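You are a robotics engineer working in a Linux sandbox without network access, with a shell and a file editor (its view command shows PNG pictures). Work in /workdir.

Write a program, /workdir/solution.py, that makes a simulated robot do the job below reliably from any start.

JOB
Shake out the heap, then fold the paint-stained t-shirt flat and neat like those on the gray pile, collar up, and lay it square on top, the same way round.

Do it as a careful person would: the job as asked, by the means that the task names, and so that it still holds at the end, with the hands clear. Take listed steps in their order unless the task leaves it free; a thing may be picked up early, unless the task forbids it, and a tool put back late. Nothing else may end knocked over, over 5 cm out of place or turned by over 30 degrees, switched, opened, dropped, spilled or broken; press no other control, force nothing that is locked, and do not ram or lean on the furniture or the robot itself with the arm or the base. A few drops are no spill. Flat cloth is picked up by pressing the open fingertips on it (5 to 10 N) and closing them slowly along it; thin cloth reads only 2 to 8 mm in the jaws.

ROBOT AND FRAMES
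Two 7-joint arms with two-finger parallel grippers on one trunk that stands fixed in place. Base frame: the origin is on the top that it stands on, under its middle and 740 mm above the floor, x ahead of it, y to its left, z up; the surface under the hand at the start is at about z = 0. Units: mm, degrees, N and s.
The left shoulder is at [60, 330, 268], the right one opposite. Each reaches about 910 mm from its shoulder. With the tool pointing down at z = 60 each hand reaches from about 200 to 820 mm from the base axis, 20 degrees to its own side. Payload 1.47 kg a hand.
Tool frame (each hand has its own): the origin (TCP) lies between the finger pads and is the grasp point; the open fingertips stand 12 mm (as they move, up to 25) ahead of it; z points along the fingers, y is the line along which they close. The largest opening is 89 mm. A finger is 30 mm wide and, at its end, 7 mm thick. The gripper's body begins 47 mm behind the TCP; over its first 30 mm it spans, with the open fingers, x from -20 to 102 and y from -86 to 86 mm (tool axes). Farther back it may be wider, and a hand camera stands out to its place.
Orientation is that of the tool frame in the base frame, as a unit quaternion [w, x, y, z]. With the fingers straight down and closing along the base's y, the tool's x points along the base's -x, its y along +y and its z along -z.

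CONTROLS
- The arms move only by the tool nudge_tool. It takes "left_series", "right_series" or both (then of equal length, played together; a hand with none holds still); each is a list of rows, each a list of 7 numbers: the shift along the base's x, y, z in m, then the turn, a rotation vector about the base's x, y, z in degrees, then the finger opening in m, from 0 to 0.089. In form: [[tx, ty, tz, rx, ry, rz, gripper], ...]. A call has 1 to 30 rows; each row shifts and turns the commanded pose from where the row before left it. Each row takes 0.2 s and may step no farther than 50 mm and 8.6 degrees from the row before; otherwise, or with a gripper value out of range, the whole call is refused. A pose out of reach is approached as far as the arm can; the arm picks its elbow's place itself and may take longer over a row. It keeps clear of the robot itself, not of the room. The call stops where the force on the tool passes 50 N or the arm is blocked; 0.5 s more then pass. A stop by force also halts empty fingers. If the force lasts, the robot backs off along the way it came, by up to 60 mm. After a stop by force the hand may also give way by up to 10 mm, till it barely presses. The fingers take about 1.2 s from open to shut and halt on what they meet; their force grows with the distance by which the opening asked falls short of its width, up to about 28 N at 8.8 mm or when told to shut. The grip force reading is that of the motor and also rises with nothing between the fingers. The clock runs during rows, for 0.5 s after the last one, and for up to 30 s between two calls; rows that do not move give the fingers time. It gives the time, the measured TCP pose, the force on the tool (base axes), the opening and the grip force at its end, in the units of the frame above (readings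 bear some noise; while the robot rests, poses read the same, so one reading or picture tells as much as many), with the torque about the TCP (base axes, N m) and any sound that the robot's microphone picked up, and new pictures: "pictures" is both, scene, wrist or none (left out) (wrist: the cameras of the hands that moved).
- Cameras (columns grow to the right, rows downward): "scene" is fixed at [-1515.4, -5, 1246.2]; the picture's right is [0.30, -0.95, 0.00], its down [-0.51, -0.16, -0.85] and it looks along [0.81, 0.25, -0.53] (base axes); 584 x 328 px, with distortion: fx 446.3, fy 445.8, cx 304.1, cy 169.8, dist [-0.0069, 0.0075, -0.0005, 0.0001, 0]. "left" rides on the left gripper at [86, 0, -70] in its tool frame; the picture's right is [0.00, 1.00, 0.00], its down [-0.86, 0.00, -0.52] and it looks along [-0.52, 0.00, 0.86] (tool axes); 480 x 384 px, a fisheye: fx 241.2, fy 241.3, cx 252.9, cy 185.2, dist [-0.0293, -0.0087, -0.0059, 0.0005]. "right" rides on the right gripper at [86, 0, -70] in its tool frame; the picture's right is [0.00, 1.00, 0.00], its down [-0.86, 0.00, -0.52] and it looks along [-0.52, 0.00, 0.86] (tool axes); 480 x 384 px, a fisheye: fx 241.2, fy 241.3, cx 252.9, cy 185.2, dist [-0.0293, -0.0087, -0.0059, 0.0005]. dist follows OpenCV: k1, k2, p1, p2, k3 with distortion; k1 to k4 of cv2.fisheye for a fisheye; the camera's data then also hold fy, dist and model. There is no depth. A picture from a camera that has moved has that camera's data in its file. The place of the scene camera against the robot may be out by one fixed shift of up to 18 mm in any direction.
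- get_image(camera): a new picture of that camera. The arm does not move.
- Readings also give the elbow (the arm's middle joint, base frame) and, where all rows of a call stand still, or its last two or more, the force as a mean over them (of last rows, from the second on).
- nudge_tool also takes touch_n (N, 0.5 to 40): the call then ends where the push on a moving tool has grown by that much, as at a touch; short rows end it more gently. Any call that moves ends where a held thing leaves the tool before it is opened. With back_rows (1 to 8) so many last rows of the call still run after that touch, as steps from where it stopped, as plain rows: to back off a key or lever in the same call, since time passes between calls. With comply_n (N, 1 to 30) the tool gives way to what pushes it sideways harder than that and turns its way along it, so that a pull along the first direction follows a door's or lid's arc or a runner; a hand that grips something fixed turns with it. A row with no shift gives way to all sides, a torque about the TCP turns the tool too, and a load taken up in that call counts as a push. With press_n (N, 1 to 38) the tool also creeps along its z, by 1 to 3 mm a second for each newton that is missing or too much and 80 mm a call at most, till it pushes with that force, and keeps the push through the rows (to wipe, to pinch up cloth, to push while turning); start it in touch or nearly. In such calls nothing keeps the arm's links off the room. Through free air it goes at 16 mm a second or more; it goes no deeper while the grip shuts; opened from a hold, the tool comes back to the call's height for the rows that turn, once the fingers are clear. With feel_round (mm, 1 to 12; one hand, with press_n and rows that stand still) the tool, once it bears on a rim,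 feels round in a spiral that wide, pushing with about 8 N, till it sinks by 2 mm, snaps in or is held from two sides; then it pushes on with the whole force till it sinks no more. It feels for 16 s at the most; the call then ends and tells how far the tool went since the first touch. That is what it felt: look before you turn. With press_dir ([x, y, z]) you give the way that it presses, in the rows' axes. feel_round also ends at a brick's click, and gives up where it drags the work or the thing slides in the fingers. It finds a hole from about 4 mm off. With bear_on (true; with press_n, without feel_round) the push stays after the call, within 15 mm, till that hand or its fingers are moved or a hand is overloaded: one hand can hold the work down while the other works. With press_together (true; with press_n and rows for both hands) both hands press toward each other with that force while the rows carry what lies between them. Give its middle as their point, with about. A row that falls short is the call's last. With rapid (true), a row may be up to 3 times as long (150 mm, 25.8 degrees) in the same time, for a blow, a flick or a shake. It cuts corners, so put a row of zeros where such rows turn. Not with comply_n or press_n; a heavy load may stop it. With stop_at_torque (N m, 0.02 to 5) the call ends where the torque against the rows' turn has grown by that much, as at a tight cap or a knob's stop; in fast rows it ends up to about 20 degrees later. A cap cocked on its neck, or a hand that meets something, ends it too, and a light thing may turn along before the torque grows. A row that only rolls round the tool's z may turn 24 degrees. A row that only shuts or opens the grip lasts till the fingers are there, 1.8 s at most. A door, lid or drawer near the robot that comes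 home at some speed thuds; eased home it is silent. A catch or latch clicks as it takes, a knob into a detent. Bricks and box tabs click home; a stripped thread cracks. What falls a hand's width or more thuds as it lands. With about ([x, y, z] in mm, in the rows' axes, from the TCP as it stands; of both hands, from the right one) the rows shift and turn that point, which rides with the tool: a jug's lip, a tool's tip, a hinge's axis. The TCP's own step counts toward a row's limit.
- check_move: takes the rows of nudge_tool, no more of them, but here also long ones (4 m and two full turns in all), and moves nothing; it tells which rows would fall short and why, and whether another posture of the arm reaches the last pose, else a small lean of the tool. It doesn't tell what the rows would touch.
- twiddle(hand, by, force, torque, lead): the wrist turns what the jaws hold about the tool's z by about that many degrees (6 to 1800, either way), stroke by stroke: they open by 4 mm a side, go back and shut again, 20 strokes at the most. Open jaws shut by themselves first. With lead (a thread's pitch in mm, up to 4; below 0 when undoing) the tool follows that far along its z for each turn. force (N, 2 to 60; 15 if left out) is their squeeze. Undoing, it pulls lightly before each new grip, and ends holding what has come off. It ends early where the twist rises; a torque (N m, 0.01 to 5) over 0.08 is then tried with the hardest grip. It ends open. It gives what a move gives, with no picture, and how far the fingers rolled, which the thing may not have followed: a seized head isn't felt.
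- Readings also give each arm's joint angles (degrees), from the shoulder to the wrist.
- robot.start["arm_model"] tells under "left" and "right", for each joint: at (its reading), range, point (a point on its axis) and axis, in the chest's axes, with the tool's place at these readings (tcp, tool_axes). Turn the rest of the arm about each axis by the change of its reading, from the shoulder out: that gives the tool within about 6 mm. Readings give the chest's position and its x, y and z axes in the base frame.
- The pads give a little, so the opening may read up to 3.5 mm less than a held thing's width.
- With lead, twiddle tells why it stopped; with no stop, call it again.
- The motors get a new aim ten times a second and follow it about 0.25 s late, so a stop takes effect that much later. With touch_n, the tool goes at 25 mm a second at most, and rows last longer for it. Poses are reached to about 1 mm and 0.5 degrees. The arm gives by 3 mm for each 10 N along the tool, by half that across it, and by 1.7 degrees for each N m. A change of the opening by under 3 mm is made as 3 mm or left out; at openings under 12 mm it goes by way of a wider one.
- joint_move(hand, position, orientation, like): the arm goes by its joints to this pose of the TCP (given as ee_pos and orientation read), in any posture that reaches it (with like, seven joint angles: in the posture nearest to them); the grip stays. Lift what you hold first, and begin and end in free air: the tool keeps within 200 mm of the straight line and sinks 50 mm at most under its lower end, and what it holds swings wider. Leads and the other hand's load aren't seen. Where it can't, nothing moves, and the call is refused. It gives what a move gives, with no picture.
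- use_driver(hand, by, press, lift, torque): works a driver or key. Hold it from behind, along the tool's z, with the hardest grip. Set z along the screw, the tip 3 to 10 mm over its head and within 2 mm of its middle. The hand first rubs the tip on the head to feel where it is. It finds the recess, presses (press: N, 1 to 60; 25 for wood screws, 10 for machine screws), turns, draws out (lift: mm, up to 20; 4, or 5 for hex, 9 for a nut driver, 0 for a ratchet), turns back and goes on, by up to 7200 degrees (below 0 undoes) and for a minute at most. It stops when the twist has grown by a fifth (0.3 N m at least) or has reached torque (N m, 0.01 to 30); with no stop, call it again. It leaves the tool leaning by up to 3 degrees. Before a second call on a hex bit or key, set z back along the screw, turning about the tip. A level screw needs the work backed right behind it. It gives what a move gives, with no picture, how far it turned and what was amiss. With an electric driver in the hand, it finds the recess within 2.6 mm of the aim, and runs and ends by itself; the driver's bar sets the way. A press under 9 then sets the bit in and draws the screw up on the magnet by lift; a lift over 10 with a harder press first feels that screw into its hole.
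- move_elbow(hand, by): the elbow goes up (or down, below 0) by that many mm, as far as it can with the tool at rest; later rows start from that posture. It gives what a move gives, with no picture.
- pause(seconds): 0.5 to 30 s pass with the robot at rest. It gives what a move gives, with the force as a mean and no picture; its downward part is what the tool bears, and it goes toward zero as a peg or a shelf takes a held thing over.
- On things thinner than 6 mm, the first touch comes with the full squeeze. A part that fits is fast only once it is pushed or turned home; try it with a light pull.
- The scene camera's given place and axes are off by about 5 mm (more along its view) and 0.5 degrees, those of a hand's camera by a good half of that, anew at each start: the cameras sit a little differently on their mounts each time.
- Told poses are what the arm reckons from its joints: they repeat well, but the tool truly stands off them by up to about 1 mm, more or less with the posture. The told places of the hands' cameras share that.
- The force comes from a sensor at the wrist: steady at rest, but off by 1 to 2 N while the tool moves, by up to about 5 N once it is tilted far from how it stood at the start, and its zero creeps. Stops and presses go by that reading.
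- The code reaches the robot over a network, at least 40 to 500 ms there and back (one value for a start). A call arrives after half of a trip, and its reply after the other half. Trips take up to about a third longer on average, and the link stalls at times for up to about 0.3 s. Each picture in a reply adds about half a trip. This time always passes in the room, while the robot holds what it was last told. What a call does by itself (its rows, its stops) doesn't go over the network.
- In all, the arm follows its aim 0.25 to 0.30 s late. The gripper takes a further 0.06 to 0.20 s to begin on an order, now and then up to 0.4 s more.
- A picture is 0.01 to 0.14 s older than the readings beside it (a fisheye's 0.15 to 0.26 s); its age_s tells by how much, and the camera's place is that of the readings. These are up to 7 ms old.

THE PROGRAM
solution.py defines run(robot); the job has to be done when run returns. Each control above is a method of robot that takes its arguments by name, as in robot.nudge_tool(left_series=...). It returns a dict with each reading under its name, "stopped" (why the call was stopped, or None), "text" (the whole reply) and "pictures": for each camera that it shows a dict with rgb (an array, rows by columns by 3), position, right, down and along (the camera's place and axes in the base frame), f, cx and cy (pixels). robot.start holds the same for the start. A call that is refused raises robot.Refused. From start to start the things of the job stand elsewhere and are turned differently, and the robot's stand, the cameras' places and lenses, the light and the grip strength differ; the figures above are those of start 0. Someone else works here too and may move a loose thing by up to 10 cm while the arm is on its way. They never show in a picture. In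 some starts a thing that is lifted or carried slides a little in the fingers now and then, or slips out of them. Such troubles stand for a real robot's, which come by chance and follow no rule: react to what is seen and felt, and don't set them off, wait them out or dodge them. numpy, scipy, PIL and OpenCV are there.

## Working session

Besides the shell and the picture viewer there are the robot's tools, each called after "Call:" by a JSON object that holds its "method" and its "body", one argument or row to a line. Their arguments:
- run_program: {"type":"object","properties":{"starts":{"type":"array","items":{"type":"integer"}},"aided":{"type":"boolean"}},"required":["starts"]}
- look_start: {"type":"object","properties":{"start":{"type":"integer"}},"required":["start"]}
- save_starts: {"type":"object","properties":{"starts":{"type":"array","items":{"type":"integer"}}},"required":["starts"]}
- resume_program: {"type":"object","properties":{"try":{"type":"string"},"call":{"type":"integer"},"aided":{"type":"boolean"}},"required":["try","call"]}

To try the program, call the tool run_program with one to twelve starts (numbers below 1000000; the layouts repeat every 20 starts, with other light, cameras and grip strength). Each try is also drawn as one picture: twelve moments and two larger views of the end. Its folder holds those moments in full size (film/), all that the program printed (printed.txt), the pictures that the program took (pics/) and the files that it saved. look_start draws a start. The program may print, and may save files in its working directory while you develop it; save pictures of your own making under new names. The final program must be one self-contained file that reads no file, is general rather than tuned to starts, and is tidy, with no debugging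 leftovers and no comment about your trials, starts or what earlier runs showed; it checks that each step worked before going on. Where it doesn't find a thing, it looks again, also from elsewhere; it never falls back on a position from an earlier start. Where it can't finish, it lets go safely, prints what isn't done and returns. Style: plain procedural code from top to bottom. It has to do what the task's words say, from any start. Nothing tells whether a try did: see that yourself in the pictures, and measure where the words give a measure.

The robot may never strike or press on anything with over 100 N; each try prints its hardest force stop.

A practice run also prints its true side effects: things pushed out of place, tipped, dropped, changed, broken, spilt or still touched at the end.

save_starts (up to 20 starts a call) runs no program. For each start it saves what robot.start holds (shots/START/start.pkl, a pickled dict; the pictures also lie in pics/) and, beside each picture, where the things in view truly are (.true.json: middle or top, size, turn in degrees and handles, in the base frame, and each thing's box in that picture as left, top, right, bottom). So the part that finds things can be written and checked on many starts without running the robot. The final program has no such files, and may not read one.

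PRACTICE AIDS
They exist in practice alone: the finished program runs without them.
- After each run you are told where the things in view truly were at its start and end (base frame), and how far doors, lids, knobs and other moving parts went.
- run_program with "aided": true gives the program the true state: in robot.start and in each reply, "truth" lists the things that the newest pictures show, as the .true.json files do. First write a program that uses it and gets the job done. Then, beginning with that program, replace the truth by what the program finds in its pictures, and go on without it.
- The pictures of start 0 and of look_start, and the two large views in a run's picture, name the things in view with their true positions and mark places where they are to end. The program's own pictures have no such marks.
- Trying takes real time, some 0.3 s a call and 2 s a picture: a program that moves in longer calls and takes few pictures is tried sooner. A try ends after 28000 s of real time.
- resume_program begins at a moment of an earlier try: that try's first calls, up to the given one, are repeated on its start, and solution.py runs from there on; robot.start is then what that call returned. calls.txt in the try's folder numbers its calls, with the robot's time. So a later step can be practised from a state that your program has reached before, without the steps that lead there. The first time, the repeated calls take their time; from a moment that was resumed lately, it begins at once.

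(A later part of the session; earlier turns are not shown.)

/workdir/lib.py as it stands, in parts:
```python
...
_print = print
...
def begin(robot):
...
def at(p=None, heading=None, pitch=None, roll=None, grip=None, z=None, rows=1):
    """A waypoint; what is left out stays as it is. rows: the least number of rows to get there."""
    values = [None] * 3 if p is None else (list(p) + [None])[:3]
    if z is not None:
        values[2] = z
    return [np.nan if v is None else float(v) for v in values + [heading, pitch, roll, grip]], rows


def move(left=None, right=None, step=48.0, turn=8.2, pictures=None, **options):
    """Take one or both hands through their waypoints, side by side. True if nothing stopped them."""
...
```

View /workdir/v/m.png

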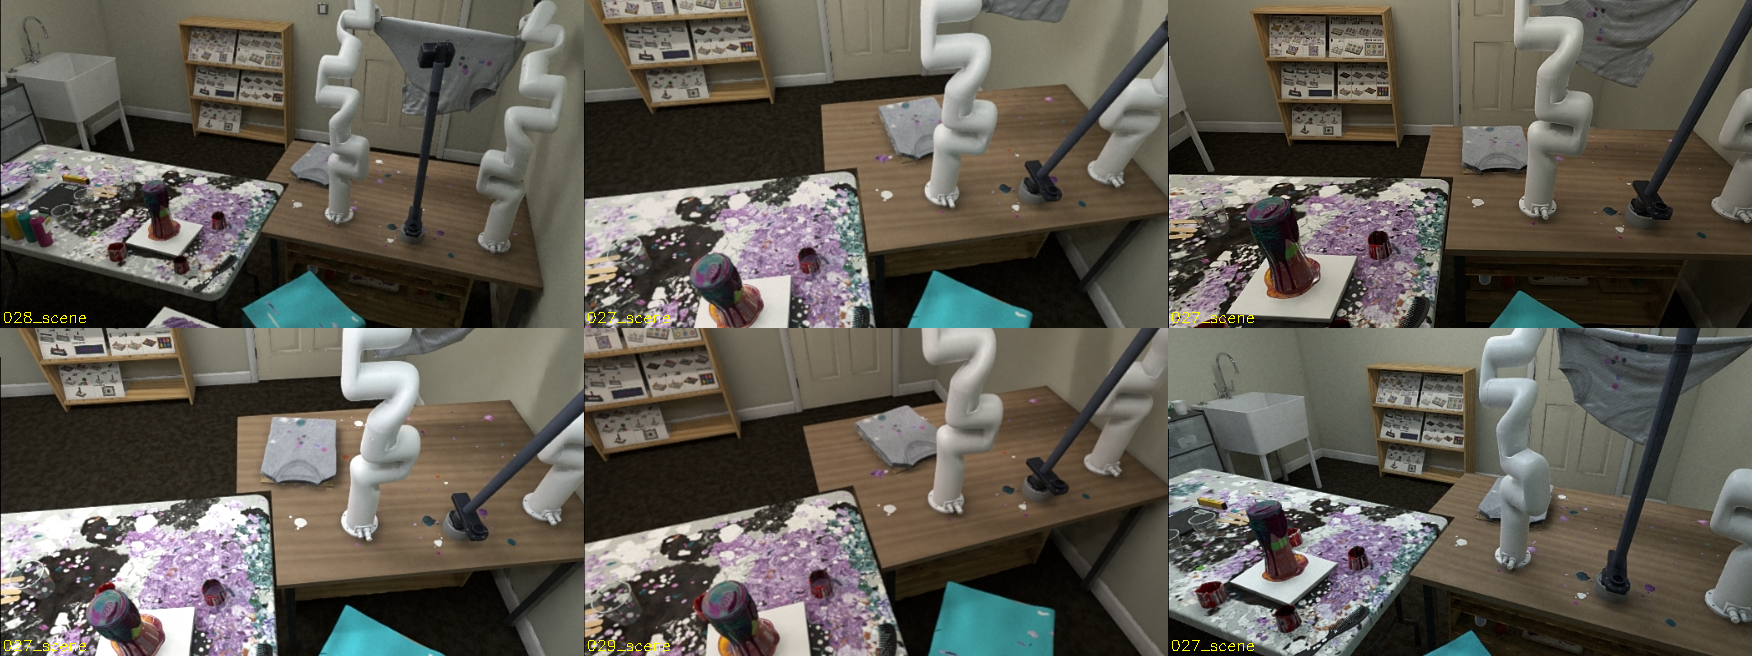

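```bash
cd /workdir; ls; cat b.sh; cat lib.py; cat arm.py
```

```text
a1.py
act.py
arm.py
b.sh
e.py
kin.py
lib.py
lib0.py
mont.py
pics
runs
see.py
shots
solution.py
start0
t1.py
tmp
v
vis.py
cat lib.py arm.py see.py act.py e.py > solution.py
import time, json
import cv2
import numpy as np
from scipy.spatial.transform import Rotation as Rot

HANDS = ('left', 'right')
OTHER = {'left': 'right', 'right': 'left'}
SIDE = {'left': 1.0, 'right': -1.0}
WALL = -500.0
S = {}
_print = print


def print(*a, **k):
    with open('out.txt', 'a') as f:
        _print(*a, file=f)


def turn_of(pose):
    """Orientation for (heading, pitch, roll): camera side and lean toward the heading."""
    return Rot.from_euler('ZYZ', [pose[3], -pose[4], pose[5]], degrees=True) * Rot.from_quat([1, 0, 0, 0])


def measured(hand):
    w, x, y, z = S['reply'][hand + '_orientation']
    return np.array(S['reply'][hand + '_ee_pos'], float), Rot.from_quat([x, y, z, w])


def width(hand):
    return S['reply'][hand + '_gripper_width']


def force(hand):
    return np.array(S['reply'][hand + '_wrist_force'], float)


def tip(opening):
    """How far the fingertips stand ahead of the TCP."""
    return float(np.interp(opening, [0, 30, 50, 70, 89], [25, 24.5, 22, 18, 12]))


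def log(tag=''):
    r = S['reply']
    print('%s #%d t=%.1f wall=%.0f' % (tag, S['calls'], r['t'], time.time() - S['t0']), *[
        '| %s %s w=%.1f ff=%.0f F=%s elb=%s' % (h[0], np.round(measured(h)[0]).astype(int).tolist(), width(h), r[h + '_finger_force'], np.round(force(h), 1).tolist(), np.round(r[h + '_elbow']).astype(int).tolist()) for h in HANDS], flush=True)


def keep(reply):
    S['calls'] += 1
    with open('log.jsonl', 'a') as f:
        f.write(json.dumps(dict({k: v for k, v in reply.items() if k != 'pictures'}, call=S['calls'], pose={h: S['pose'][h].tolist() for h in HANDS}), default=str) + '\n')
    for t in reply.get('truth', []):
        if 'paint' in t['name']:
            S['truth'] = t
            if reply.get('pictures'):
                print('   truth', np.round(t['own_corners']).astype(int).tolist(), 'neck', np.round(t['neck']).astype(int).tolist(), 'open', t['lies_open'], 'top', t['top_z'])


def begin(robot):
    S.update(robot=robot, reply=robot.start, t0=time.time(), calls=-1, pose={}, aim={})
    for hand in HANDS:
        place, turn = measured(hand)
        m = turn.as_matrix()
        if robot.start['t'] < 0.01:
            angles = [-180 * SIDE[hand], 0, 0]
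        else:
            heading = np.degrees(np.arctan2(m[0, 1], -m[1, 1]))
            angles = [heading, np.degrees(np.arctan2(m[2, 0], -m[2, 2])), 0]
        w = width(hand)
        S['pose'][hand] = np.array([*place, *angles, 0 if w < 20 else 89 if w > 87 else w], float)
        S['aim'][hand] = (place, turn)
    S['chest'] = np.array(robot.start['chest position'], float)
    S['arms'] = {h: {k: np.array(v, float) for k, v in robot.start['arm_model'][h].items()} for h in HANDS}
    for model in S['arms'].values():
        model['axis'] /= np.linalg.norm(model['axis'], axis=1, keepdims=True)
    keep(robot.start)


def at(p=None, heading=None, pitch=None, roll=None, grip=None, z=None, rows=1):
    """A waypoint; what is left out stays as it is. rows: the least number of rows to get there."""
    values = [None] * 3 if p is None else (list(p) + [None])[:3]
    if z is not None:
        values[2] = z
    return [np.nan if v is None else float(v) for v in values + [heading, pitch, roll, grip]], rows


def move(left=None, right=None, step=48.0, turn=8.2, pictures=None, **options):
    """Take one or both hands through their waypoints, side by side. True if nothing stopped them."""
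    paths = {h: p if isinstance(p, list) else [p] for h, p in zip(HANDS, (left, right)) if p is not None}
    poses = {h: [S['pose'][h]] for h in paths}
    for k in range(max(len(p) for p in paths.values())):
        goals, n = {}, 1
        for h, path in paths.items():
            goal, least = path[k] if k < len(path) else at()
            here = poses[h][-1]
            goals[h] = np.where(np.isnan(goal), here, goal)
            d = goals[h] - here
            swing = np.hypot(abs(d[3]) + abs(d[5]), d[4])
            n = max(n, least, int(np.ceil(np.linalg.norm(d[:3]) / step)), int(np.ceil(swing / turn)))
        for h in paths:
            here = poses[h][-1]
            poses[h] += [here + (goals[h] - here) * (i + 1) / n for i in range(n)]
    count = len(poses[h])
    if 'right' in paths:
        keep_off_wall(poses['right'])
    for first in range(1, count, 30):
        call = dict(options)
        for h in paths:
            place, turned = S['aim'][h]
            rows = []
            for pose in poses[h][first:first + 30]:
                shift, spin = pose[:3] - place, (turn_of(pose) * turned.inv()).as_rotvec(degrees=True)
                big = 3 if options.get('rapid') else 1
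                shift *= min(1, 49.9 * big / (np.linalg.norm(shift) + 1e-9))
                spin *= min(1, 8.55 * big / (np.linalg.norm(spin) + 1e-9))
                if np.linalg.norm(shift) < 0.02 and np.linalg.norm(spin) < 0.01:
                    shift, spin = np.zeros(3), np.zeros(3)
                place, turned = place + shift, Rot.from_rotvec(spin, degrees=True) * turned
                rows.append([*map(float, shift / 1000), *map(float, spin), float(np.clip(pose[6], 0, 89)) / 1000])
            call[h + '_series'] = rows
            S['pose'][h], S['aim'][h] = pose.copy(), (place, turned)
        if pictures and first + 30 >= count:
            call['pictures'] = pictures
        reply = S['reply'] = S['robot'].nudge_tool(**call)
        keep(reply)
        for h in paths:
            place, turned = measured(h)
            if reply['stopped'] or np.linalg.norm(place - S['aim'][h][0]) > 12:
                if not (reply['stopped'] and 'touch_n' in options):
                    print('   OFF', h, np.round(place - S['aim'][h][0]), reply['stopped'], [l for l in reply['text'].split('\n') if not l.startswith(('left', 'right', 'chest', 't:', 'truth'))])
                S['aim'][h] = (place, turned)
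                S['pose'][h][:3] = place
        if reply['stopped']:
            return False
    return True


def picture(camera):
    reply = S['robot'].get_image(camera=camera)
    keep(reply)
    return reply['pictures'][camera]


def chain(hand, q):
    """Tool place and axes, and each joint's point and axis, at the joint angles q."""
    model = S['arms'][hand]
    turn, shift, points, axes = np.eye(3), S['chest'].copy(), [], []
    for point, axis, angle in zip(model['point'], model['axis'], np.radians(q - model['at'])):
        points.append(turn @ point + shift)
        axes.append(turn @ axis)
        own = cv2.Rodrigues(axis * angle)[0]
        shift = shift + turn @ (point - own @ point)
        turn = turn @ own
    return turn @ model['tcp'] + shift, turn @ model['tool_axes'].T, np.array(points), np.array(axes)


def solve(hand, q, pose, drift=0.0, rounds=3):
    """The least change of q that reaches the pose; drift swings the elbow toward +y on the way."""
    low, high = S['arms'][hand]['range'].T
    aim = turn_of(pose).as_matrix()
    for k in range(rounds):
        place, turn, points, axes = chain(hand, q)
        error = np.r_[pose[:3] - place, 300 * cv2.Rodrigues(aim @ turn.T)[0].ravel()]
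        miss = np.linalg.norm(error)
        jacobian = np.vstack([np.cross(axes, place - points).T, 300 * axes.T])
        change = np.degrees(jacobian.T @ np.linalg.solve(jacobian @ jacobian.T + 400 * np.eye(6), error * min(1, 90 / (miss + 1e-9))))
        if drift and k == 0:
            idle = np.linalg.svd(jacobian)[2][-1]
            swing = idle[:3] @ np.cross(axes[:3], points[3] - points[:3])
            outward = np.cross(points[4] - points[0], points[3] - points[0])
            change += drift * idle * -np.sign(swing @ outward)
        q = np.clip(q + change, low, high)
    return q, miss


def wall_gap(q):
    """How far the right arm's elbow, forearm and wrist stay from the wall beside it."""
    _, _, points, axes = chain('right', q)
    bulge = points[3] - 115 * axes[3]
    return min(bulge[1] - 35, (bulge + 0.4 * (points[4] - points[3]))[1] - 35, points[3][1] - 60, points[4][1] - 85) - WALL


def joints(hand):
    return np.array(S['reply'][hand + '_joint angles'], float)


def keep_off_wall(poses):
    """Swing the right elbow inward first if these poses would bring the arm near the wall."""
    postures, gaps = [joints('right')], []
    for _ in range(8):
        q, gap = postures[-1], np.inf
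        for pose in poses[1:]:
            q, _ = solve('right', q, pose, rounds=2)
            gap = min(gap, wall_gap(q))
        gaps.append(gap)
        if gap > (18 if len(gaps) == 1 else 35):
            break
        postures.append(solve('right', solve('right', postures[-1], poses[0], drift=9)[0], poses[0], drift=9)[0])
    best = int(np.argmax(gaps))
    if gaps[best] < 18:
        print('   WALL', np.round(gaps), np.round(poses[0]), np.round(poses[-1]))
    if gaps[best] < 0:
        raise RuntimeError('wall')
    if best:
        heights = [chain('right', q)[2][3][2] for q in postures[:best + 1]]
        if heights[1] < heights[0] - 3:
            S['reply'] = S['robot'].move_elbow(hand='right', by=float(heights[-1] - heights[0]))
        else:
            place, turned = S['aim']['right']
            x, y, z, w = map(float, turned.as_quat())
            S['reply'] = S['robot'].joint_move(hand='right', position=place.tolist(), orientation=[w, x, y, z], like=postures[best].tolist())
        keep(S['reply'])
        print('   swivel', best, np.round(gaps), np.round(heights), 'err', np.abs(joints('right') - postures[best]).max().round())
```

```bash
cd /workdir; cat see.py; cat act.py; cat e.py
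```

```text
CELL = 2.0
FAR, NEAR, LEFT, RIGHT = 700.0, 60.0, 780.0, -520.0
GX, GY = np.meshgrid(np.arange(FAR, NEAR, -CELL), np.arange(LEFT, RIGHT, -CELL), indexing='ij')
TABLE = (GX < 664) & (GY > -478) & (GY < 738) & ~((GX < 250) & (GY > 605))


def cell_of(points):
    points = np.asarray(points, float)
    return np.stack([(LEFT - points[..., 1]) / CELL, (FAR - points[..., 0]) / CELL], -1)


def place_of(cells):
    cells = np.asarray(cells, float)
    return np.stack([FAR - cells[..., 1] * CELL, LEFT - cells[..., 0] * CELL], -1)


def disc(radius):
    size = 2 * int(round(radius / CELL)) + 1
    return cv2.getStructuringElement(cv2.MORPH_ELLIPSE, (size, size))


def morph(mask, how, radius):
    return cv2.morphologyEx(mask.astype(np.uint8), how, disc(radius)) > 0


def polygon(points):
    mask = np.zeros(GX.shape, np.uint8)
    cv2.fillPoly(mask, [np.round(cell_of(points) * 8).astype(np.int32)], 1, shift=3)
    return mask > 0


def project(pic, points):
    """Pixels of points in a fisheye picture, and their angles from its axis."""
    d = (points - np.array(pic['position'])) @ np.array([pic['right'], pic['down'], pic['along']]).T
    across = np.hypot(d[..., 0], d[..., 1]) + 1e-9
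    angle = np.arctan2(across, d[..., 2])
    scale = angle * np.polyval(list(pic['dist'])[::-1] + [1], np.minimum(angle, 1.3) ** 2) / across
    return pic['f'] * scale * d[..., 0] + pic['cx'], pic['fy'] * scale * d[..., 1] + pic['cy'], angle


def robot_pixels(pic, hand):
    """Where the robot itself may show in the picture of that hand's camera."""
    mask = np.zeros(pic['rgb'].shape[:2], np.uint8)
    mask[312:] = 1
    place, turned = measured(hand)
    half = width(hand) / 2
    for side in (-1, 1):
        corners = [(x, side * y, z) for x in (-17, 17) for y, z in ((half - 3, tip(2 * half) + 3), (half + 10, tip(2 * half) + 3), (half - 3, -45), (half + 22, -20), (half + 48, -45))]
        u, v, _ = project(pic, place + turned.apply(corners))
        cv2.fillConvexPoly(mask, cv2.convexHull(np.c_[u, v].astype(np.int32)), 1)
    mask = cv2.dilate(mask, np.ones((7, 7), np.uint8))
    limbs = [((10, 0, 0), (10, 0, 900), 55)]
    for h in HANDS:
        tcp, turn, points, axes = chain(h, joints(h))
        limbs += [(points[0] * [1, 1, 0], points[0], 72), (points[0], points[3], 95)]
        if h != hand:
            body = tcp - 85 * turn[:, 2] + 30 * turn[:, 0]
            limbs += [(points[3], points[4], 125), (points[4], body, 95), (body, tcp - 15 * turn[:, 2], 45 + width(h) / 2)]
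    for a, b, radius in limbs:
        beads = np.linspace(a, b, 12)
        for u, v, angle, distance in zip(*project(pic, beads), np.linalg.norm(beads - pic['position'], axis=1)):
            if angle < 1.5 and distance > radius:
                cv2.circle(mask, (int(u), int(v)), int(pic['f'] * np.arcsin(radius / distance) * 1.1), 1, -1)
    return mask


def top_view(pic, z=0.0):
    """The picture as a map of the level z, and where that map is good."""
    u, v, angle = project(pic, np.dstack([GX, GY, np.full_like(GX, z)]))
    u, v = u.astype(np.float32), v.astype(np.float32)
    image = cv2.remap(pic['rgb'].astype(np.float32), u, v, cv2.INTER_LINEAR)
    hidden = cv2.remap(pic['robot'], u, v, cv2.INTER_NEAREST, borderValue=1) > 0
    return image, ~hidden & (angle < 0.97) & (v > 2)


def not_wood(image, seen):
    """What lacks the table's brown."""
    tone = np.log(cv2.GaussianBlur(image, (0, 0), 1.0) + 4)
    brown = 0.5 * tone[..., 0] + tone[..., 1] - 1.5 * tone[..., 2]
    values = brown[seen & TABLE]
    wood = np.median(values[values > np.percentile(values, 92) - 0.15])
    return (brown < wood - 0.22) & seen & TABLE


def pieces(mask, least):
    """The connected parts of at least that area (mm2), holes filled, largest first."""
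    contours = [c for c in cv2.findContours(mask.astype(np.uint8), cv2.RETR_EXTERNAL, cv2.CHAIN_APPROX_NONE)[0] if cv2.contourArea(c) * CELL ** 2 >= least]
    return [cv2.drawContours(np.zeros(GX.shape, np.uint8), [c], -1, 1, -1) > 0 for c in sorted(contours, key=cv2.contourArea, reverse=True)]


def shot(hand):
    pic = picture(hand)
    pic['robot'] = robot_pixels(pic, hand)
    return pic


def points_of(mask):
    return np.c_[GX[mask], GY[mask]]


def pile_shadow(pic, margin=12):
    """The part of the table's map that the pile covers or hides."""
    eye = np.array(pic['position'])
    corners = S['pile_corners']
    both = np.vstack([corners, eye[:2] + (corners - eye[:2]) * eye[2] / (eye[2] - 50)])
    return morph(polygon(cv2.convexHull(both.astype(np.float32))[:, 0]), cv2.MORPH_DILATE, margin)


def see_shirt(pics, z=3.0):
    """Maps of the shirt on the table from these pictures: image, cloth, and where the answer is known."""
    image, gray, known = np.zeros(GX.shape + (3,), np.float32), np.zeros(GX.shape, bool), np.zeros(GX.shape, bool)
    for pic in pics:
        view, seen = top_view(pic, z)
        new = seen & TABLE & ~pile_shadow(pic) & ~known
        image[~known & seen], gray[new] = view[~known & seen], not_wood(view, seen)[new]
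        known |= new
    spots = S['spots'] & known
    known &= ~spots
    share = cv2.GaussianBlur((gray & known).astype(np.float32), (0, 0), 6) / (cv2.GaussianBlur(known.astype(np.float32), (0, 0), 6) + 1e-6)
    found = pieces(morph(gray & (known | (spots & (share > 0.5))), cv2.MORPH_OPEN, 4), 2500)
    found = [f for f in found if morph(f, cv2.MORPH_ERODE, 14).any()]
    cloth = np.any(found, 0) if found else np.zeros(GX.shape, bool)
    return dict(image=image, cloth=cloth, known=known)


def draw(view, name, marks=(), lines=()):
    im = np.clip(view['image'] * 1.25, 0, 255).astype(np.uint8)
    im[~view['known']] = im[~view['known']] * 0.7
    cv2.drawContours(im, cv2.findContours(view['cloth'].astype(np.uint8), cv2.RETR_EXTERNAL, cv2.CHAIN_APPROX_NONE)[0], -1, (0, 255, 0), 1)
    for p in marks:
        cv2.circle(im, tuple(int(v) for v in cell_of(p[:2])), 4, (255, 0, 0), -1)
    for l in lines:
        cv2.polylines(im, [np.round(cell_of(l)).astype(np.int32)], True, (255, 255, 0), 1)
    if 'truth' in S:
        for p, t in zip(S['truth']['own_corners'] + [S['truth']['neck']], 'HHSSN'):
            cv2.putText(im, t, tuple(int(v) for v in cell_of(p[:2]) + [-4, 4]), 0, 0.4, (0, 0, 255) if p[2] < 60 else (0, 255, 255), 1)
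    cv2.imwrite('d%03d_%s.png' % (S['calls'], name), im[:, :, ::-1])


def unit(degrees):
    return np.array([np.cos(np.radians(degrees)), np.sin(np.radians(degrees))])


def bearing(vector):
    return float(np.degrees(np.arctan2(vector[1], vector[0])))


def wrap(degrees, period=360.0):
    return (degrees + period / 2) % period - period / 2


def from_shoulder(hand, point):
    return np.asarray(point[:2], float) - [60, 330 * SIDE[hand]]


def pinch_path(point, heading, pitch=0.0, opening=60.0, level=0.0, above=130.0):
    """Waypoints that come down on a point, press the fingertips on it and close them along it."""
    lean = np.radians(pitch)

    def tcp(gap):
        return (*(np.asarray(point[:2]) - unit(heading) * tip(gap) * np.sin(lean)), level + tip(gap) * np.cos(lean) + 13 * abs(np.sin(lean)))
    x, y, z = tcp(opening)
    path = [at((x, y, z + above), heading, pitch, 0, opening), at(z=z + 10), at(z=z), at()]
    return path + [at(tcp(gap), grip=gap) for gap in np.linspace(opening, 0, int(np.ceil(opening / 12)) + 1)[1:]] + [at(rows=3)]


def holds(hand):
    return width(hand) > 0.8


def shake(hands, stroke=(0, 0, -110), times=2):
    paths = {h: [at(S['pose'][h][:3] + stroke), at(), at(S['pose'][h][:3]), at()] * times + [at(rows=2)] for h in hands}
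    move(**paths, rapid=True, step=149)


def tip_of(view, direction, inset=22.0):
    """The cloth's farthest tip in that direction: a point just inside it, and the way it points."""
    points = points_of(morph(view['cloth'], cv2.MORPH_OPEN, 6))
    end = points[np.argmax(points @ direction)]
    inward = points[np.linalg.norm(points - end, axis=1) < 60].mean(0) - end
    inward /= np.linalg.norm(inward)
    return end + inset * inward, bearing(-inward)


def heading_for(hand, point, along, slack=35.0):
    """The handiest heading within slack of a line."""
    handy = bearing(from_shoulder(hand, point))
    off = wrap(along - handy, 180)
    return handy + np.sign(off) * max(0, abs(off) - slack)


def first_look():
    move(left=at((400, 330, 500), 0, 12), right=at((400, -100, 500), 0, 12), rapid=True, step=60, turn=14)
    pics = [shot('left'), shot('right')]
    view, seen = top_view(pics[0], 48)
    found = pieces(morph(not_wood(view, seen), cv2.MORPH_OPEN, 36), 20000)
    box = cv2.minAreaRect(points_of(morph(found[0], cv2.MORPH_DILATE, 4)).astype(np.float32))
    print('pile', np.round(np.r_[box[0], box[1], box[2]]))
    S['pile_corners'] = cv2.boxPoints(box).astype(float)
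    S['spots'] = np.zeros(GX.shape, bool)
    spots, large = np.zeros(GX.shape, bool), np.zeros(GX.shape, bool)
    for pic in pics:
        view, seen = top_view(pic)
        gray = not_wood(view, seen) & ~pile_shadow(pic, 4)
        spots |= gray
        for piece in pieces(gray, 4000):
            large |= piece
    S['spots'] = morph(spots & ~morph(large, cv2.MORPH_DILATE, 10), cv2.MORPH_DILATE, 6)
    return pics


def run(robot):
    begin(robot)
    pics = first_look()
    view = see_shirt(pics[::-1], 20)
    middle = points_of(view['cloth']).mean(0)
    point, along = tip_of(view, unit(0), 25)
    draw(view, 'heap', [point])
    move(left=pinch_path(point, heading_for('left', point, along), above=170) + [at(z=150)], right=at((480, -330, 600), 0, 40)); log('rim')
    move(left=[at((400, 50, 600), -38, 35), at((450, 100, 930), -30, 88)]); log('up')
    shake(['left']); log('shaken')
    move(left=[at((450, -270, 250), -55, 25), at((440, -300, 130)), at(grip=60), at((430, -100, 400), -30, 12, grip=89)]); log('laid')
    move(left=at((400, 400, 400), 0, 0), right=at((400, -50, 500), 20, 12)); log('look')
    view = see_shirt([shot('right')], 10)
    point, along = tip_of(view, unit(90))
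    draw(view, 'tip1', [point])
    move(right=pinch_path(point, heading_for('right', point, along)) + [at(z=150)]); log('E1')
    move(right=[at((480, 0, 600), 38, 40), at((500, 30, 900), 38, 85)]); log('up')
    shake(['right']); log('shaken')
    move(right=[at((470, -340, 480), 0, 30), at(z=400)], left=at((400, 150, 500), -20, 12)); log('laid')
    view = see_shirt([shot('left')], 10)
    point, along = tip_of(view, unit(90))
    draw(view, 'tip2', [point])
    move(left=pinch_path(point, heading_for('left', point, along)) + [at(z=150)]); log('E2')
    move(left=[at((500, 200, 550), 0, 40), at((580, 330, 740), 0, 60)], right=[at((520, -340, 600), 0, 45), at((580, -340, 740), 0, 60)]); log('both')
    shake(HANDS); log('shaken'); picture('scene')
    move(left=at((330, 330, 330), 0, 25), right=at((330, -340, 330), 0, 25)); log('laid')
    view = see_shirt([shot('left'), shot('right')], 10)
    draw(view, 'tip3')
```

```bash
cd /workdir; cat vis.py; cat mont.py; cat kin.py | head -80; ls runs | tail -20; ls runs/007_start0; cat runs/007_start0/calls.txt; cat start0/pics/000_scene.json | head -50
```

```text
import numpy as np, cv2, json, pickle
def project(cam, P):
    d = P - np.array(cam['position'], float)
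    x = d @ np.array(cam['right']); y = d @ np.array(cam['down']); z = d @ np.array(cam['along'])
    k = cam.get('dist')
    if cam.get('model') == 'fisheye':
        r = np.hypot(x, y) + 1e-9
        th = np.arctan2(r, z)
        t2 = th*th
        td = th*(1+t2*(k[0]+t2*(k[1]+t2*(k[2]+t2*k[3]))))
        u = cam['f']*td*x/r+cam['cx']; v = cam['fy']*td*y/r+cam['cy']
        ok = th < 1.12
    else:
        zz = np.maximum(z,1e-3)
        a=x/zz;b=y/zz;r2=a*a+b*b
        s=1+k[0]*r2+k[1]*r2*r2+k[4]*r2**3
        u=cam['f']*(a*s+2*k[2]*a*b+k[3]*(r2+2*a*a))+cam['cx']
        v=cam['fy']*(b*s+k[2]*(r2+2*b*b)+2*k[3]*a*b)+cam['cy']
        ok=(z>0)&(r2<1.5)
    return u,v,ok
def ortho(cam, z=0, x0=-200,x1=900,y0=-800,y1=900,s=2.0):
    xs=np.arange(x1,x0,-s); ys=np.arange(y1,y0,-s)
    X,Y=np.meshgrid(xs,ys,indexing='ij')
    P=np.stack([X,Y,np.full_like(X,z)],-1)
    u,v,ok=project(cam,P)
    im=cv2.remap(cam['rgb'],u.astype(np.float32),v.astype(np.float32),cv2.INTER_LINEAR)
    im[~ok]=0
    return im
def grid(im,x0=-200,x1=900,y0=-800,y1=900,s=2.0,step=100):
    im=im.copy()
    ov=im.copy()
    for x in range(int(np.ceil(x0/step))*step,int(x1)+1,step):
        r=int((x1-x)/s); cv2.line(ov,(0,r),(im.shape[1],r),(255,255,0),1); cv2.putText(im,str(x),(0,r-2),0,0.35,(255,255,0),1)
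    for y in range(int(np.ceil(y0/step))*step,int(y1)+1,step):
        c=int((y1-y)/s); cv2.line(ov,(c,0),(c,im.shape[0]),(255,255,0),1); cv2.putText(im,str(y),(c+2,10),0,0.35,(255,255,0),1)
    return cv2.addWeighted(im,0.8,ov,0.2,0)
def load(p):
    c=json.load(open(p.replace('.png','.json')))
    c['rgb']=cv2.imread(p)[:,:,::-1].copy()
    return c
def save(p,im): cv2.imwrite(p,np.ascontiguousarray(im[:,:,::-1]) if im.ndim==3 else im)
import sys, cv2, numpy as np, glob, os
def mont(files, out, cols=4, w=480, h=384):
    ims=[]
    for f in files:
        im=cv2.imread(f); s=min(w/im.shape[1],h/im.shape[0]); im=cv2.resize(im,None,fx=s,fy=s,interpolation=cv2.INTER_AREA if s<1 else cv2.INTER_CUBIC)
        c=np.zeros((h,w,3),np.uint8); c[:im.shape[0],:im.shape[1]]=im[:h,:w]
        cv2.putText(c,os.path.basename(f)[:-4],(2,h-6),0,0.5,(0,255,255),1); ims.append(c)
    while len(ims)%cols: ims.append(np.zeros((h,w,3),np.uint8))
    cv2.imwrite(out,np.vstack([np.hstack(ims[i:i+cols]) for i in range(0,len(ims),cols)]))
if __name__=='__main__':
    fs=[f for f in sorted(glob.glob(sys.argv[1])) if not os.path.basename(f).startswith('000_')]
    a=[int(v) for v in sys.argv[2:]]
    mont(fs,'v/m.png',*a)
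import numpy as np, pickle
from scipy.spatial.transform import Rotation as Rot
from scipy.optimize import least_squares
from lib0 import down
M = pickle.load(open('/workdir/shots/0/start.pkl','rb'))['arm_model']
def rm(a,t):
    K=np.array([[0,-a[2],a[1]],[a[2],0,-a[0]],[-a[1],a[0],0]]); return np.eye(3)+np.sin(t)*K+(1-np.cos(t))*K@K
def fk(h,q,pts=False):
    m=M[h]; R=np.eye(3); t=np.zeros(3); P=[];A=[]
    for i in range(7):
        a=np.array(m['axis'][i]); a=a/np.linalg.norm(a); p=np.array(m['point'][i])
        P.append(R@p+t+[0,0,268]);A.append(R@a)
        Ri=rm(a,np.radians(q[i]-m['at'][i])); t=t+R@(p-Ri@p); R=R@Ri
    p=R@np.array(m['tcp'])+t+[0,0,268]; T=R@np.array(m['tool_axes']).T
    return (p,T,np.array(P),np.array(A)) if pts else (p,T)
def ik(h,p,R,q0=None,n=80):
    m=M[h]; q=np.array(m['at'] if q0 is None else q0,float); lo,hi=np.array(m['range']).T; Rm=R.as_matrix()
    for _ in range(n):
        c,T,P,A=fk(h,q,True)
        e=np.r_[np.array(p)-c,300*Rot.from_matrix(Rm@T.T).as_rotvec()]
        if np.linalg.norm(e)<0.5: break
        J=np.vstack([np.cross(A,c-P).T,300*A.T])
        en=e*min(1,80/np.linalg.norm(e))
        for k in range(2):
            dq=np.degrees(J.T@np.linalg.solve(J@J.T+400*np.eye(6),en))
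            bad=((q+dq<lo)|(q+dq>hi))
            if not bad.any(): break
            J[:,bad]=0
        q=np.clip(q+dq,lo,hi)
    return q,np.linalg.norm(e[:3]),np.degrees(np.linalg.norm(e[3:])/300)
if __name__=='__main__':
    np.set_printoptions(precision=0,suppress=True)
    print(ik('right',(450,-100,750),down(0,45)))
    for pitch in (0,30,60,90):
        for (x,y) in ((300,-150),(450,-150),(600,-150),(400,200)):
            yaw=np.degrees(np.arctan2(y+330,x-60)); best=None
            for z in range(400,1200,25):
                q,e,r=ik('right',(x,y,z),down(yaw,pitch))
                if e<2: best=z
            print('pitch',pitch,x,y,'max z',best)
    for pitch in (0,15,30,45,60,75,90):
        out=[]
        for z in (10,60,200,400):
            best=None
            for d in range(500,1000,10):
                q,e,r=ik('right',(60+d*.7071,-330+d*.7071,z),down(45,pitch))
                if e<2: best=d
            out.append(best)
        print('pitch',pitch,'reach',out)
005_start0
005_start1
005_start2
005_start3
005_start4
005_start5
006_start0
006_start1
007_start0
007_start1
007_start10
007_start11
007_start13
007_start16
007_start19
007_start2
007_start3
007_start5
007_start6
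007_start9
calls.txt
d003_heap.png
d010_tip1.png
d015_tip2.png
d022_tip3.png
film
film.png
log.jsonl
out.txt
pics
printed.txt
solution.py
1 3.3 s nudge_tool
2 3.4 s get_image
3 3.5 s get_image
4 5.0 s joint_move
5 12.4 s nudge_tool
6 16.6 s nudge_tool
7 20.2 s nudge_tool
8 28.2 s nudge_tool
9 31.7 s nudge_tool
10 31.8 s get_image
11 39.5 s nudge_tool
12 44.6 s nudge_tool
13 49.2 s nudge_tool
14 52.6 s nudge_tool
15 52.7 s get_image
16 61.0 s nudge_tool
17 65.0 s nudge_tool
18 68.2 s nudge_tool
19 68.2 s get_image
20 71.2 s nudge_tool
21 71.3 s get_image
22 71.4 s get_image
{"position": [-1515.4, -5.0, 1246.2], "right": [0.2992, -0.9542, 0.0], "down": [-0.508, -0.1593, -0.8465], "along": [0.8077, 0.2532, -0.5324], "f": 446.3, "cx": 304.1, "cy": 169.8, "fy": 445.8, "dist": [-0.0069, 0.0075, -0.0005, 0.0001, 0], "model": "radial", "age_s": 0.109}
```

View /workdir/runs/007_start0/film.png

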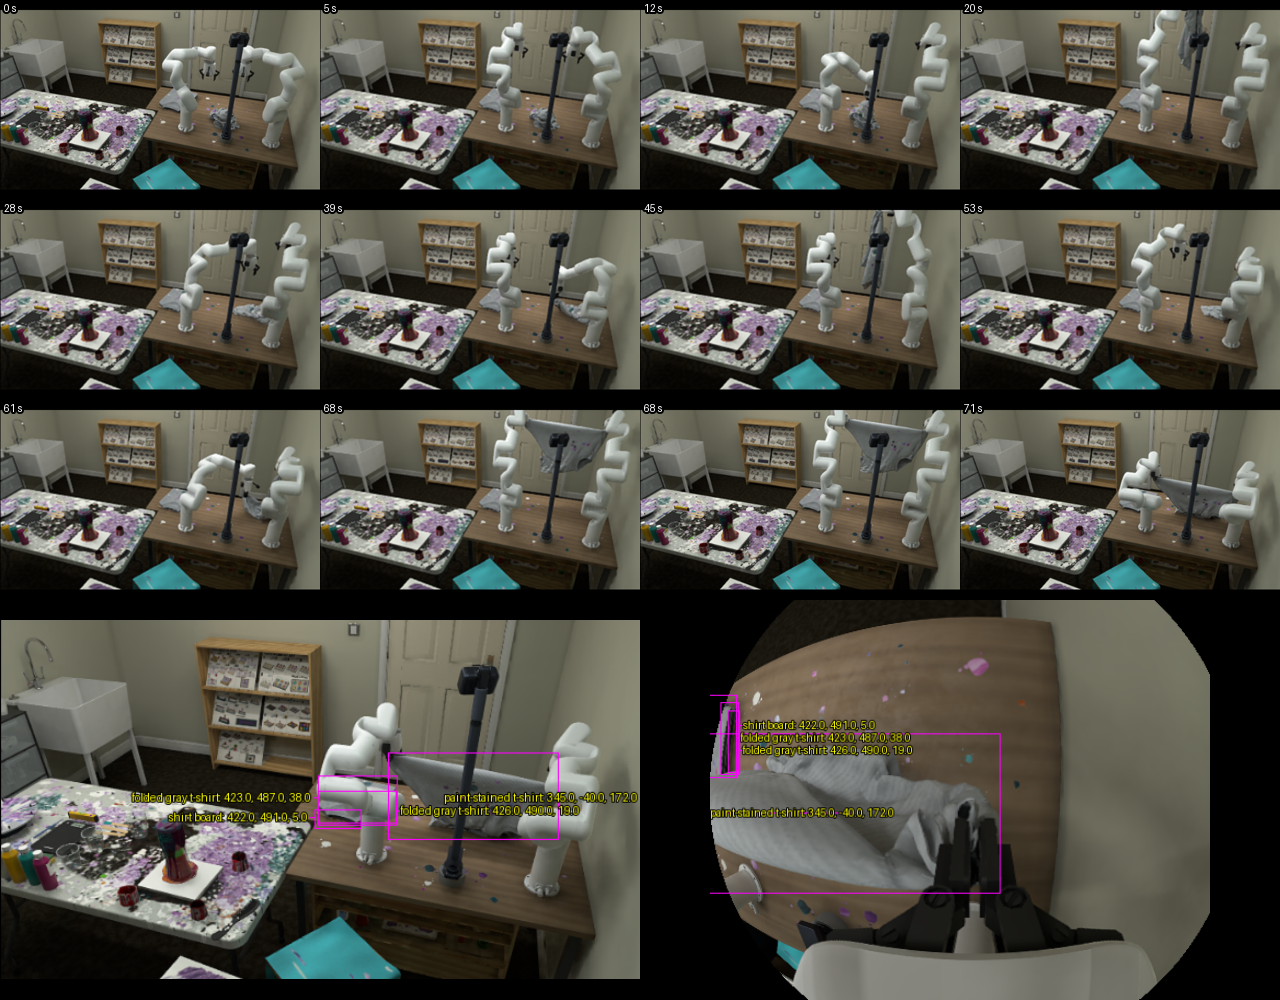

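View /workdir/start0/pics/000_scene.png

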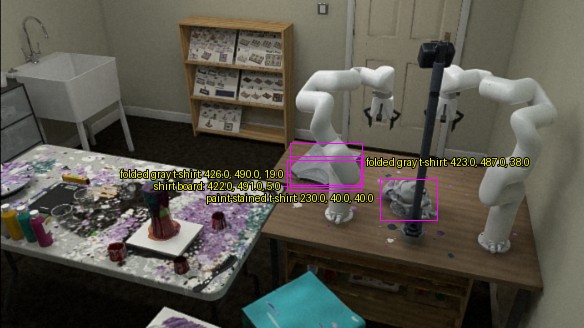

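```bash
cd /workdir; cat runs/007_start0/out.txt | cut -c1-260; cat shots/0/pics/*scene*.true.json | head -120
```

```text
   truth [[167, -87, 2], [223, 41, 1], [291, -59, 2], [146, -16, 1]] neck [267, 177, 2] open 0.13 top 131.0
   truth [[167, -87, 2], [223, 41, 1], [291, -59, 2], [146, -16, 1]] neck [267, 177, 2] open 0.13 top 131.0
   truth [[167, -87, 2], [223, 41, 1], [291, -59, 2], [146, -16, 1]] neck [267, 177, 2] open 0.13 top 131.0
pile [437. 489. 297. 369.  81.]
   swivel 2 [-2. 23. 43.] [564. 563. 559.] err 1.0
rim #5 t=12.4 wall=410 | l [319, 21, 149] w=7.6 ff=26 F=[0.0, -0.1, -1.0] elb=[62, 307, 565] | r [480, -330, 600] w=88.8 ff=0 F=[0.0, 0.3, 0.3] elb=[-31, -304, 550]
up #6 t=16.6 wall=713 | l [449, 99, 930] w=7.6 ff=26 F=[1.6, 1.6, -1.3] elb=[72, 318, 565] | r [480, -330, 600] w=88.8 ff=0 F=[0.1, 0.0, 0.4] elb=[-31, -304, 550]
shaken #7 t=20.2 wall=979 | l [450, 100, 929] w=7.6 ff=26 F=[1.3, 2.0, -1.2] elb=[71, 319, 565] | r [480, -330, 600] w=88.8 ff=0 F=[0.1, 0.4, 0.3] elb=[-31, -304, 550]
laid #8 t=28.2 wall=1325 | l [430, -101, 398] w=88.3 ff=0 F=[0.6, 0.5, -0.1] elb=[133, 257, 547] | r [480, -330, 600] w=88.8 ff=0 F=[0.1, 0.3, 0.3] elb=[-31, -304, 550]
look #9 t=31.7 wall=1332 | l [401, 399, 400] w=88.3 ff=0 F=[0.1, 0.3, 0.2] elb=[-13, 361, 555] | r [400, -50, 500] w=88.8 ff=0 F=[-0.2, -0.1, 0.2] elb=[41, -297, 563]
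   truth [[445, -251, 2], [417, -278, 46], [478, -348, 1], [443, -43, 1]] neck [510, -252, 2] open 0.21 top 89.0
E1 #11 t=39.5 wall=1521 | l [401, 399, 400] w=88.3 ff=0 F=[-0.1, 0.2, -0.3] elb=[-13, 361, 555] | r [428, -26, 149] w=4.3 ff=28 F=[0.1, -0.1, -0.2] elb=[146, -295, 551]
   OFF right [ -2.  -2. -24.] None []
up #12 t=44.6 wall=1683 | l [401, 399, 400] w=88.3 ff=0 F=[0.2, -0.1, 0.0] elb=[-13, 361, 555] | r [498, 28, 876] w=4.3 ff=28 F=[0.2, 0.3, -0.9] elb=[166, -250, 534]
shaken #13 t=49.2 wall=1791 | l [401, 399, 400] w=88.3 ff=0 F=[0.2, -0.2, -0.2] elb=[-13, 360, 555] | r [499, 27, 877] w=4.3 ff=28 F=[0.4, 0.1, -1.0] elb=[144, -284, 550]
laid #14 t=52.6 wall=1883 | l [401, 149, 500] w=88.3 ff=0 F=[0.1, 0.2, 0.1] elb=[13, 345, 562] | r [469, -341, 401] w=4.3 ff=27 F=[-0.1, -0.1, -0.3] elb=[-65, -285, 535]
   truth [[429, -213, 51], [521, -104, 3], [406, -256, 1], [488, -336, 364]] neck [474, -332, 60] open 0.16 top 403.0
E2 #16 t=61.0 wall=2072 | l [492, -109, 150] w=4.3 ff=28 F=[-0.1, -0.3, -0.1] elb=[217, 203, 487] | r [470, -342, 401] w=4.3 ff=28 F=[0.1, -0.1, -0.1] elb=[-64, -285, 535]
both #17 t=65.0 wall=2159 | l [581, 328, 740] w=4.0 ff=28 F=[1.0, -1.9, -0.4] elb=[66, 335, 566] | r [580, -340, 741] w=4.3 ff=28 F=[0.5, 2.9, -0.2] elb=[65, -321, 566]
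shaken #18 t=68.2 wall=2210 | l [581, 328, 740] w=4.0 ff=28 F=[1.3, -1.8, 0.0] elb=[66, 336, 566] | r [579, -340, 740] w=4.3 ff=28 F=[0.5, 2.9, -0.1] elb=[64, -319, 565]
   truth [[647, 44, 457], [611, 336, 728], [573, 116, 297], [616, -333, 718]] neck [607, -213, 382] open 0.16 top 767.0
laid #20 t=71.2 wall=2252 | l [331, 329, 330] w=4.0 ff=28 F=[0.6, -2.2, -0.8] elb=[-183, 365, 437] | r [329, -341, 330] w=4.3 ff=28 F=[0.9, 2.1, 0.1] elb=[-177, -262, 435]
   truth [[369, 33, 36], [349, 336, 302], [403, 101, 1], [348, -338, 290]] neck [376, -206, 2] open 0.18 top 336.0
   truth [[369, 32, 35], [349, 336, 302], [403, 101, 1], [349, -338, 290]] neck [376, -207, 3] open 0.18 top 336.0
{"time_s": 0.0, "things": [{"name": "paint-stained t-shirt", "centre": [230.0, 40.0, 40.0], "corners": [[132.0, 93.0, 5.0], [173.0, -93.0, 9.0], [320.0, -35.0, 1.0], [267.0, 177.0, 2.0]], "top_z": 131.0, "own_corners": [[167.0, -87.0, 2.0], [223.0, 41.0, 1.0], [291.0, -59.0, 2.0], [146.0, -16.0, 1.0]], "lies_open": 0.13, "neck": [267.0, 177.0, 2.0], "box": [380, 179, 437, 220]}, {"name": "folded gray t-shirt", "centre": [423.0, 487.0, 38.0], "size": [286.0, 372.0, 20.0], "yaw": 80.0, "tilt": 0, "foot_top_z": [29.0, 48.0], "box": [290, 143, 362, 185]}, {"name": "folded gray t-shirt", "centre": [426.0, 490.0, 19.0], "size": [286.0, 372.0, 20.0], "yaw": 79.0, "tilt": 0, "foot_top_z": [9.0, 29.0], "box": [290, 156, 361, 187]}, {"name": "shirt board", "centre": [422.0, 491.0, 5.0], "size": [270.0, 330.0, 9.0], "yaw": 80.0, "tilt": 0, "foot_top_z": [0.0, 9.0], "box": [287, 160, 361, 190]}]}
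```

```bash
cd /workdir; cp e.py e007.py; cat > e.py <<'EOF'


def run(robot):
    begin(robot)
    _print('begin', time.time() % 10000)
    move(left=at(z=600, rows=20))
    _print('end', time.time() % 10000)
EOF
sh b.sh; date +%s | tail -c 5
```

```text
0810
```

Call:
{"method": "resume_program", "body": {
  "try": "007_start0",
  "call": 1
}}

```text
start 0: the program ran to its end; ended at 8 s after 1 calls; force stops 0; side effects: none; picture: runs/008_start0/film.png
truly, at the start (base frame, mm): paint-stained t-shirt middle [230.0, 40.0, 40.0], its own corners (two of the hem, then the upper outer ends) [[167.0, -87.0, 2.0], [223.0, 41.0, 1.0], [291.0, -59.0, 2.0], [146.0, -16.0, 1.0]], the middle of its top edge [267.0, 177.0, 2.0], 13% lying open; folded gray t-shirt middle [423.0, 487.0, 38.0], turned 80.0 degrees; folded gray t-shirt middle [426.0, 490.0, 19.0], turned 79.0 degrees; shirt board middle [422.0, 491.0, 5.0], turned 80.0 degrees
truly, at the end (base frame, mm): paint-stained t-shirt middle [230.0, 40.0, 40.0], its own corners (two of the hem, then the upper outer ends) [[167.0, -87.0, 2.0], [223.0, 41.0, 1.0], [291.0, -59.0, 2.0], [146.0, -16.0, 1.0]], the middle of its top edge [267.0, 177.0, 2.0], 13% lying open
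begin 853.0945081710815
end 856.8188281059265
```

Call:
{"method": "resume_program", "body": {
  "try": "007_start2",
  "call": 1
}}

```text
start 2: the program ran to its end; ended at 8 s after 1 calls; force stops 0; side effects: none; picture: runs/009_start2/film.png
truly, at the start (base frame, mm): paint-stained t-shirt middle [230.0, 40.0, 40.0], its own corners (two of the hem, then the upper outer ends) [[118.0, 126.0, 2.0], [232.0, 47.0, 1.0], [121.0, 0.0, 2.0], [191.0, 134.0, 1.0]], the middle of its top edge [357.0, -23.0, 2.0], 13% lying open; folded gray t-shirt middle [413.0, 337.0, 38.0], turned 98.0 degrees; folded gray t-shirt middle [415.0, 340.0, 19.0], turned 97.0 degrees; shirt board middle [411.0, 340.0, 5.0], turned 98.0 degrees
truly, at the end (base frame, mm): paint-stained t-shirt middle [230.0, 40.0, 40.0], its own corners (two of the hem, then the upper outer ends) [[118.0, 126.0, 2.0], [232.0, 47.0, 1.0], [121.0, 0.0, 2.0], [191.0, 134.0, 1.0]], the middle of its top edge [357.0, -23.0, 2.0], 13% lying open
begin 908.6870203018188
end 912.0987212657928
```

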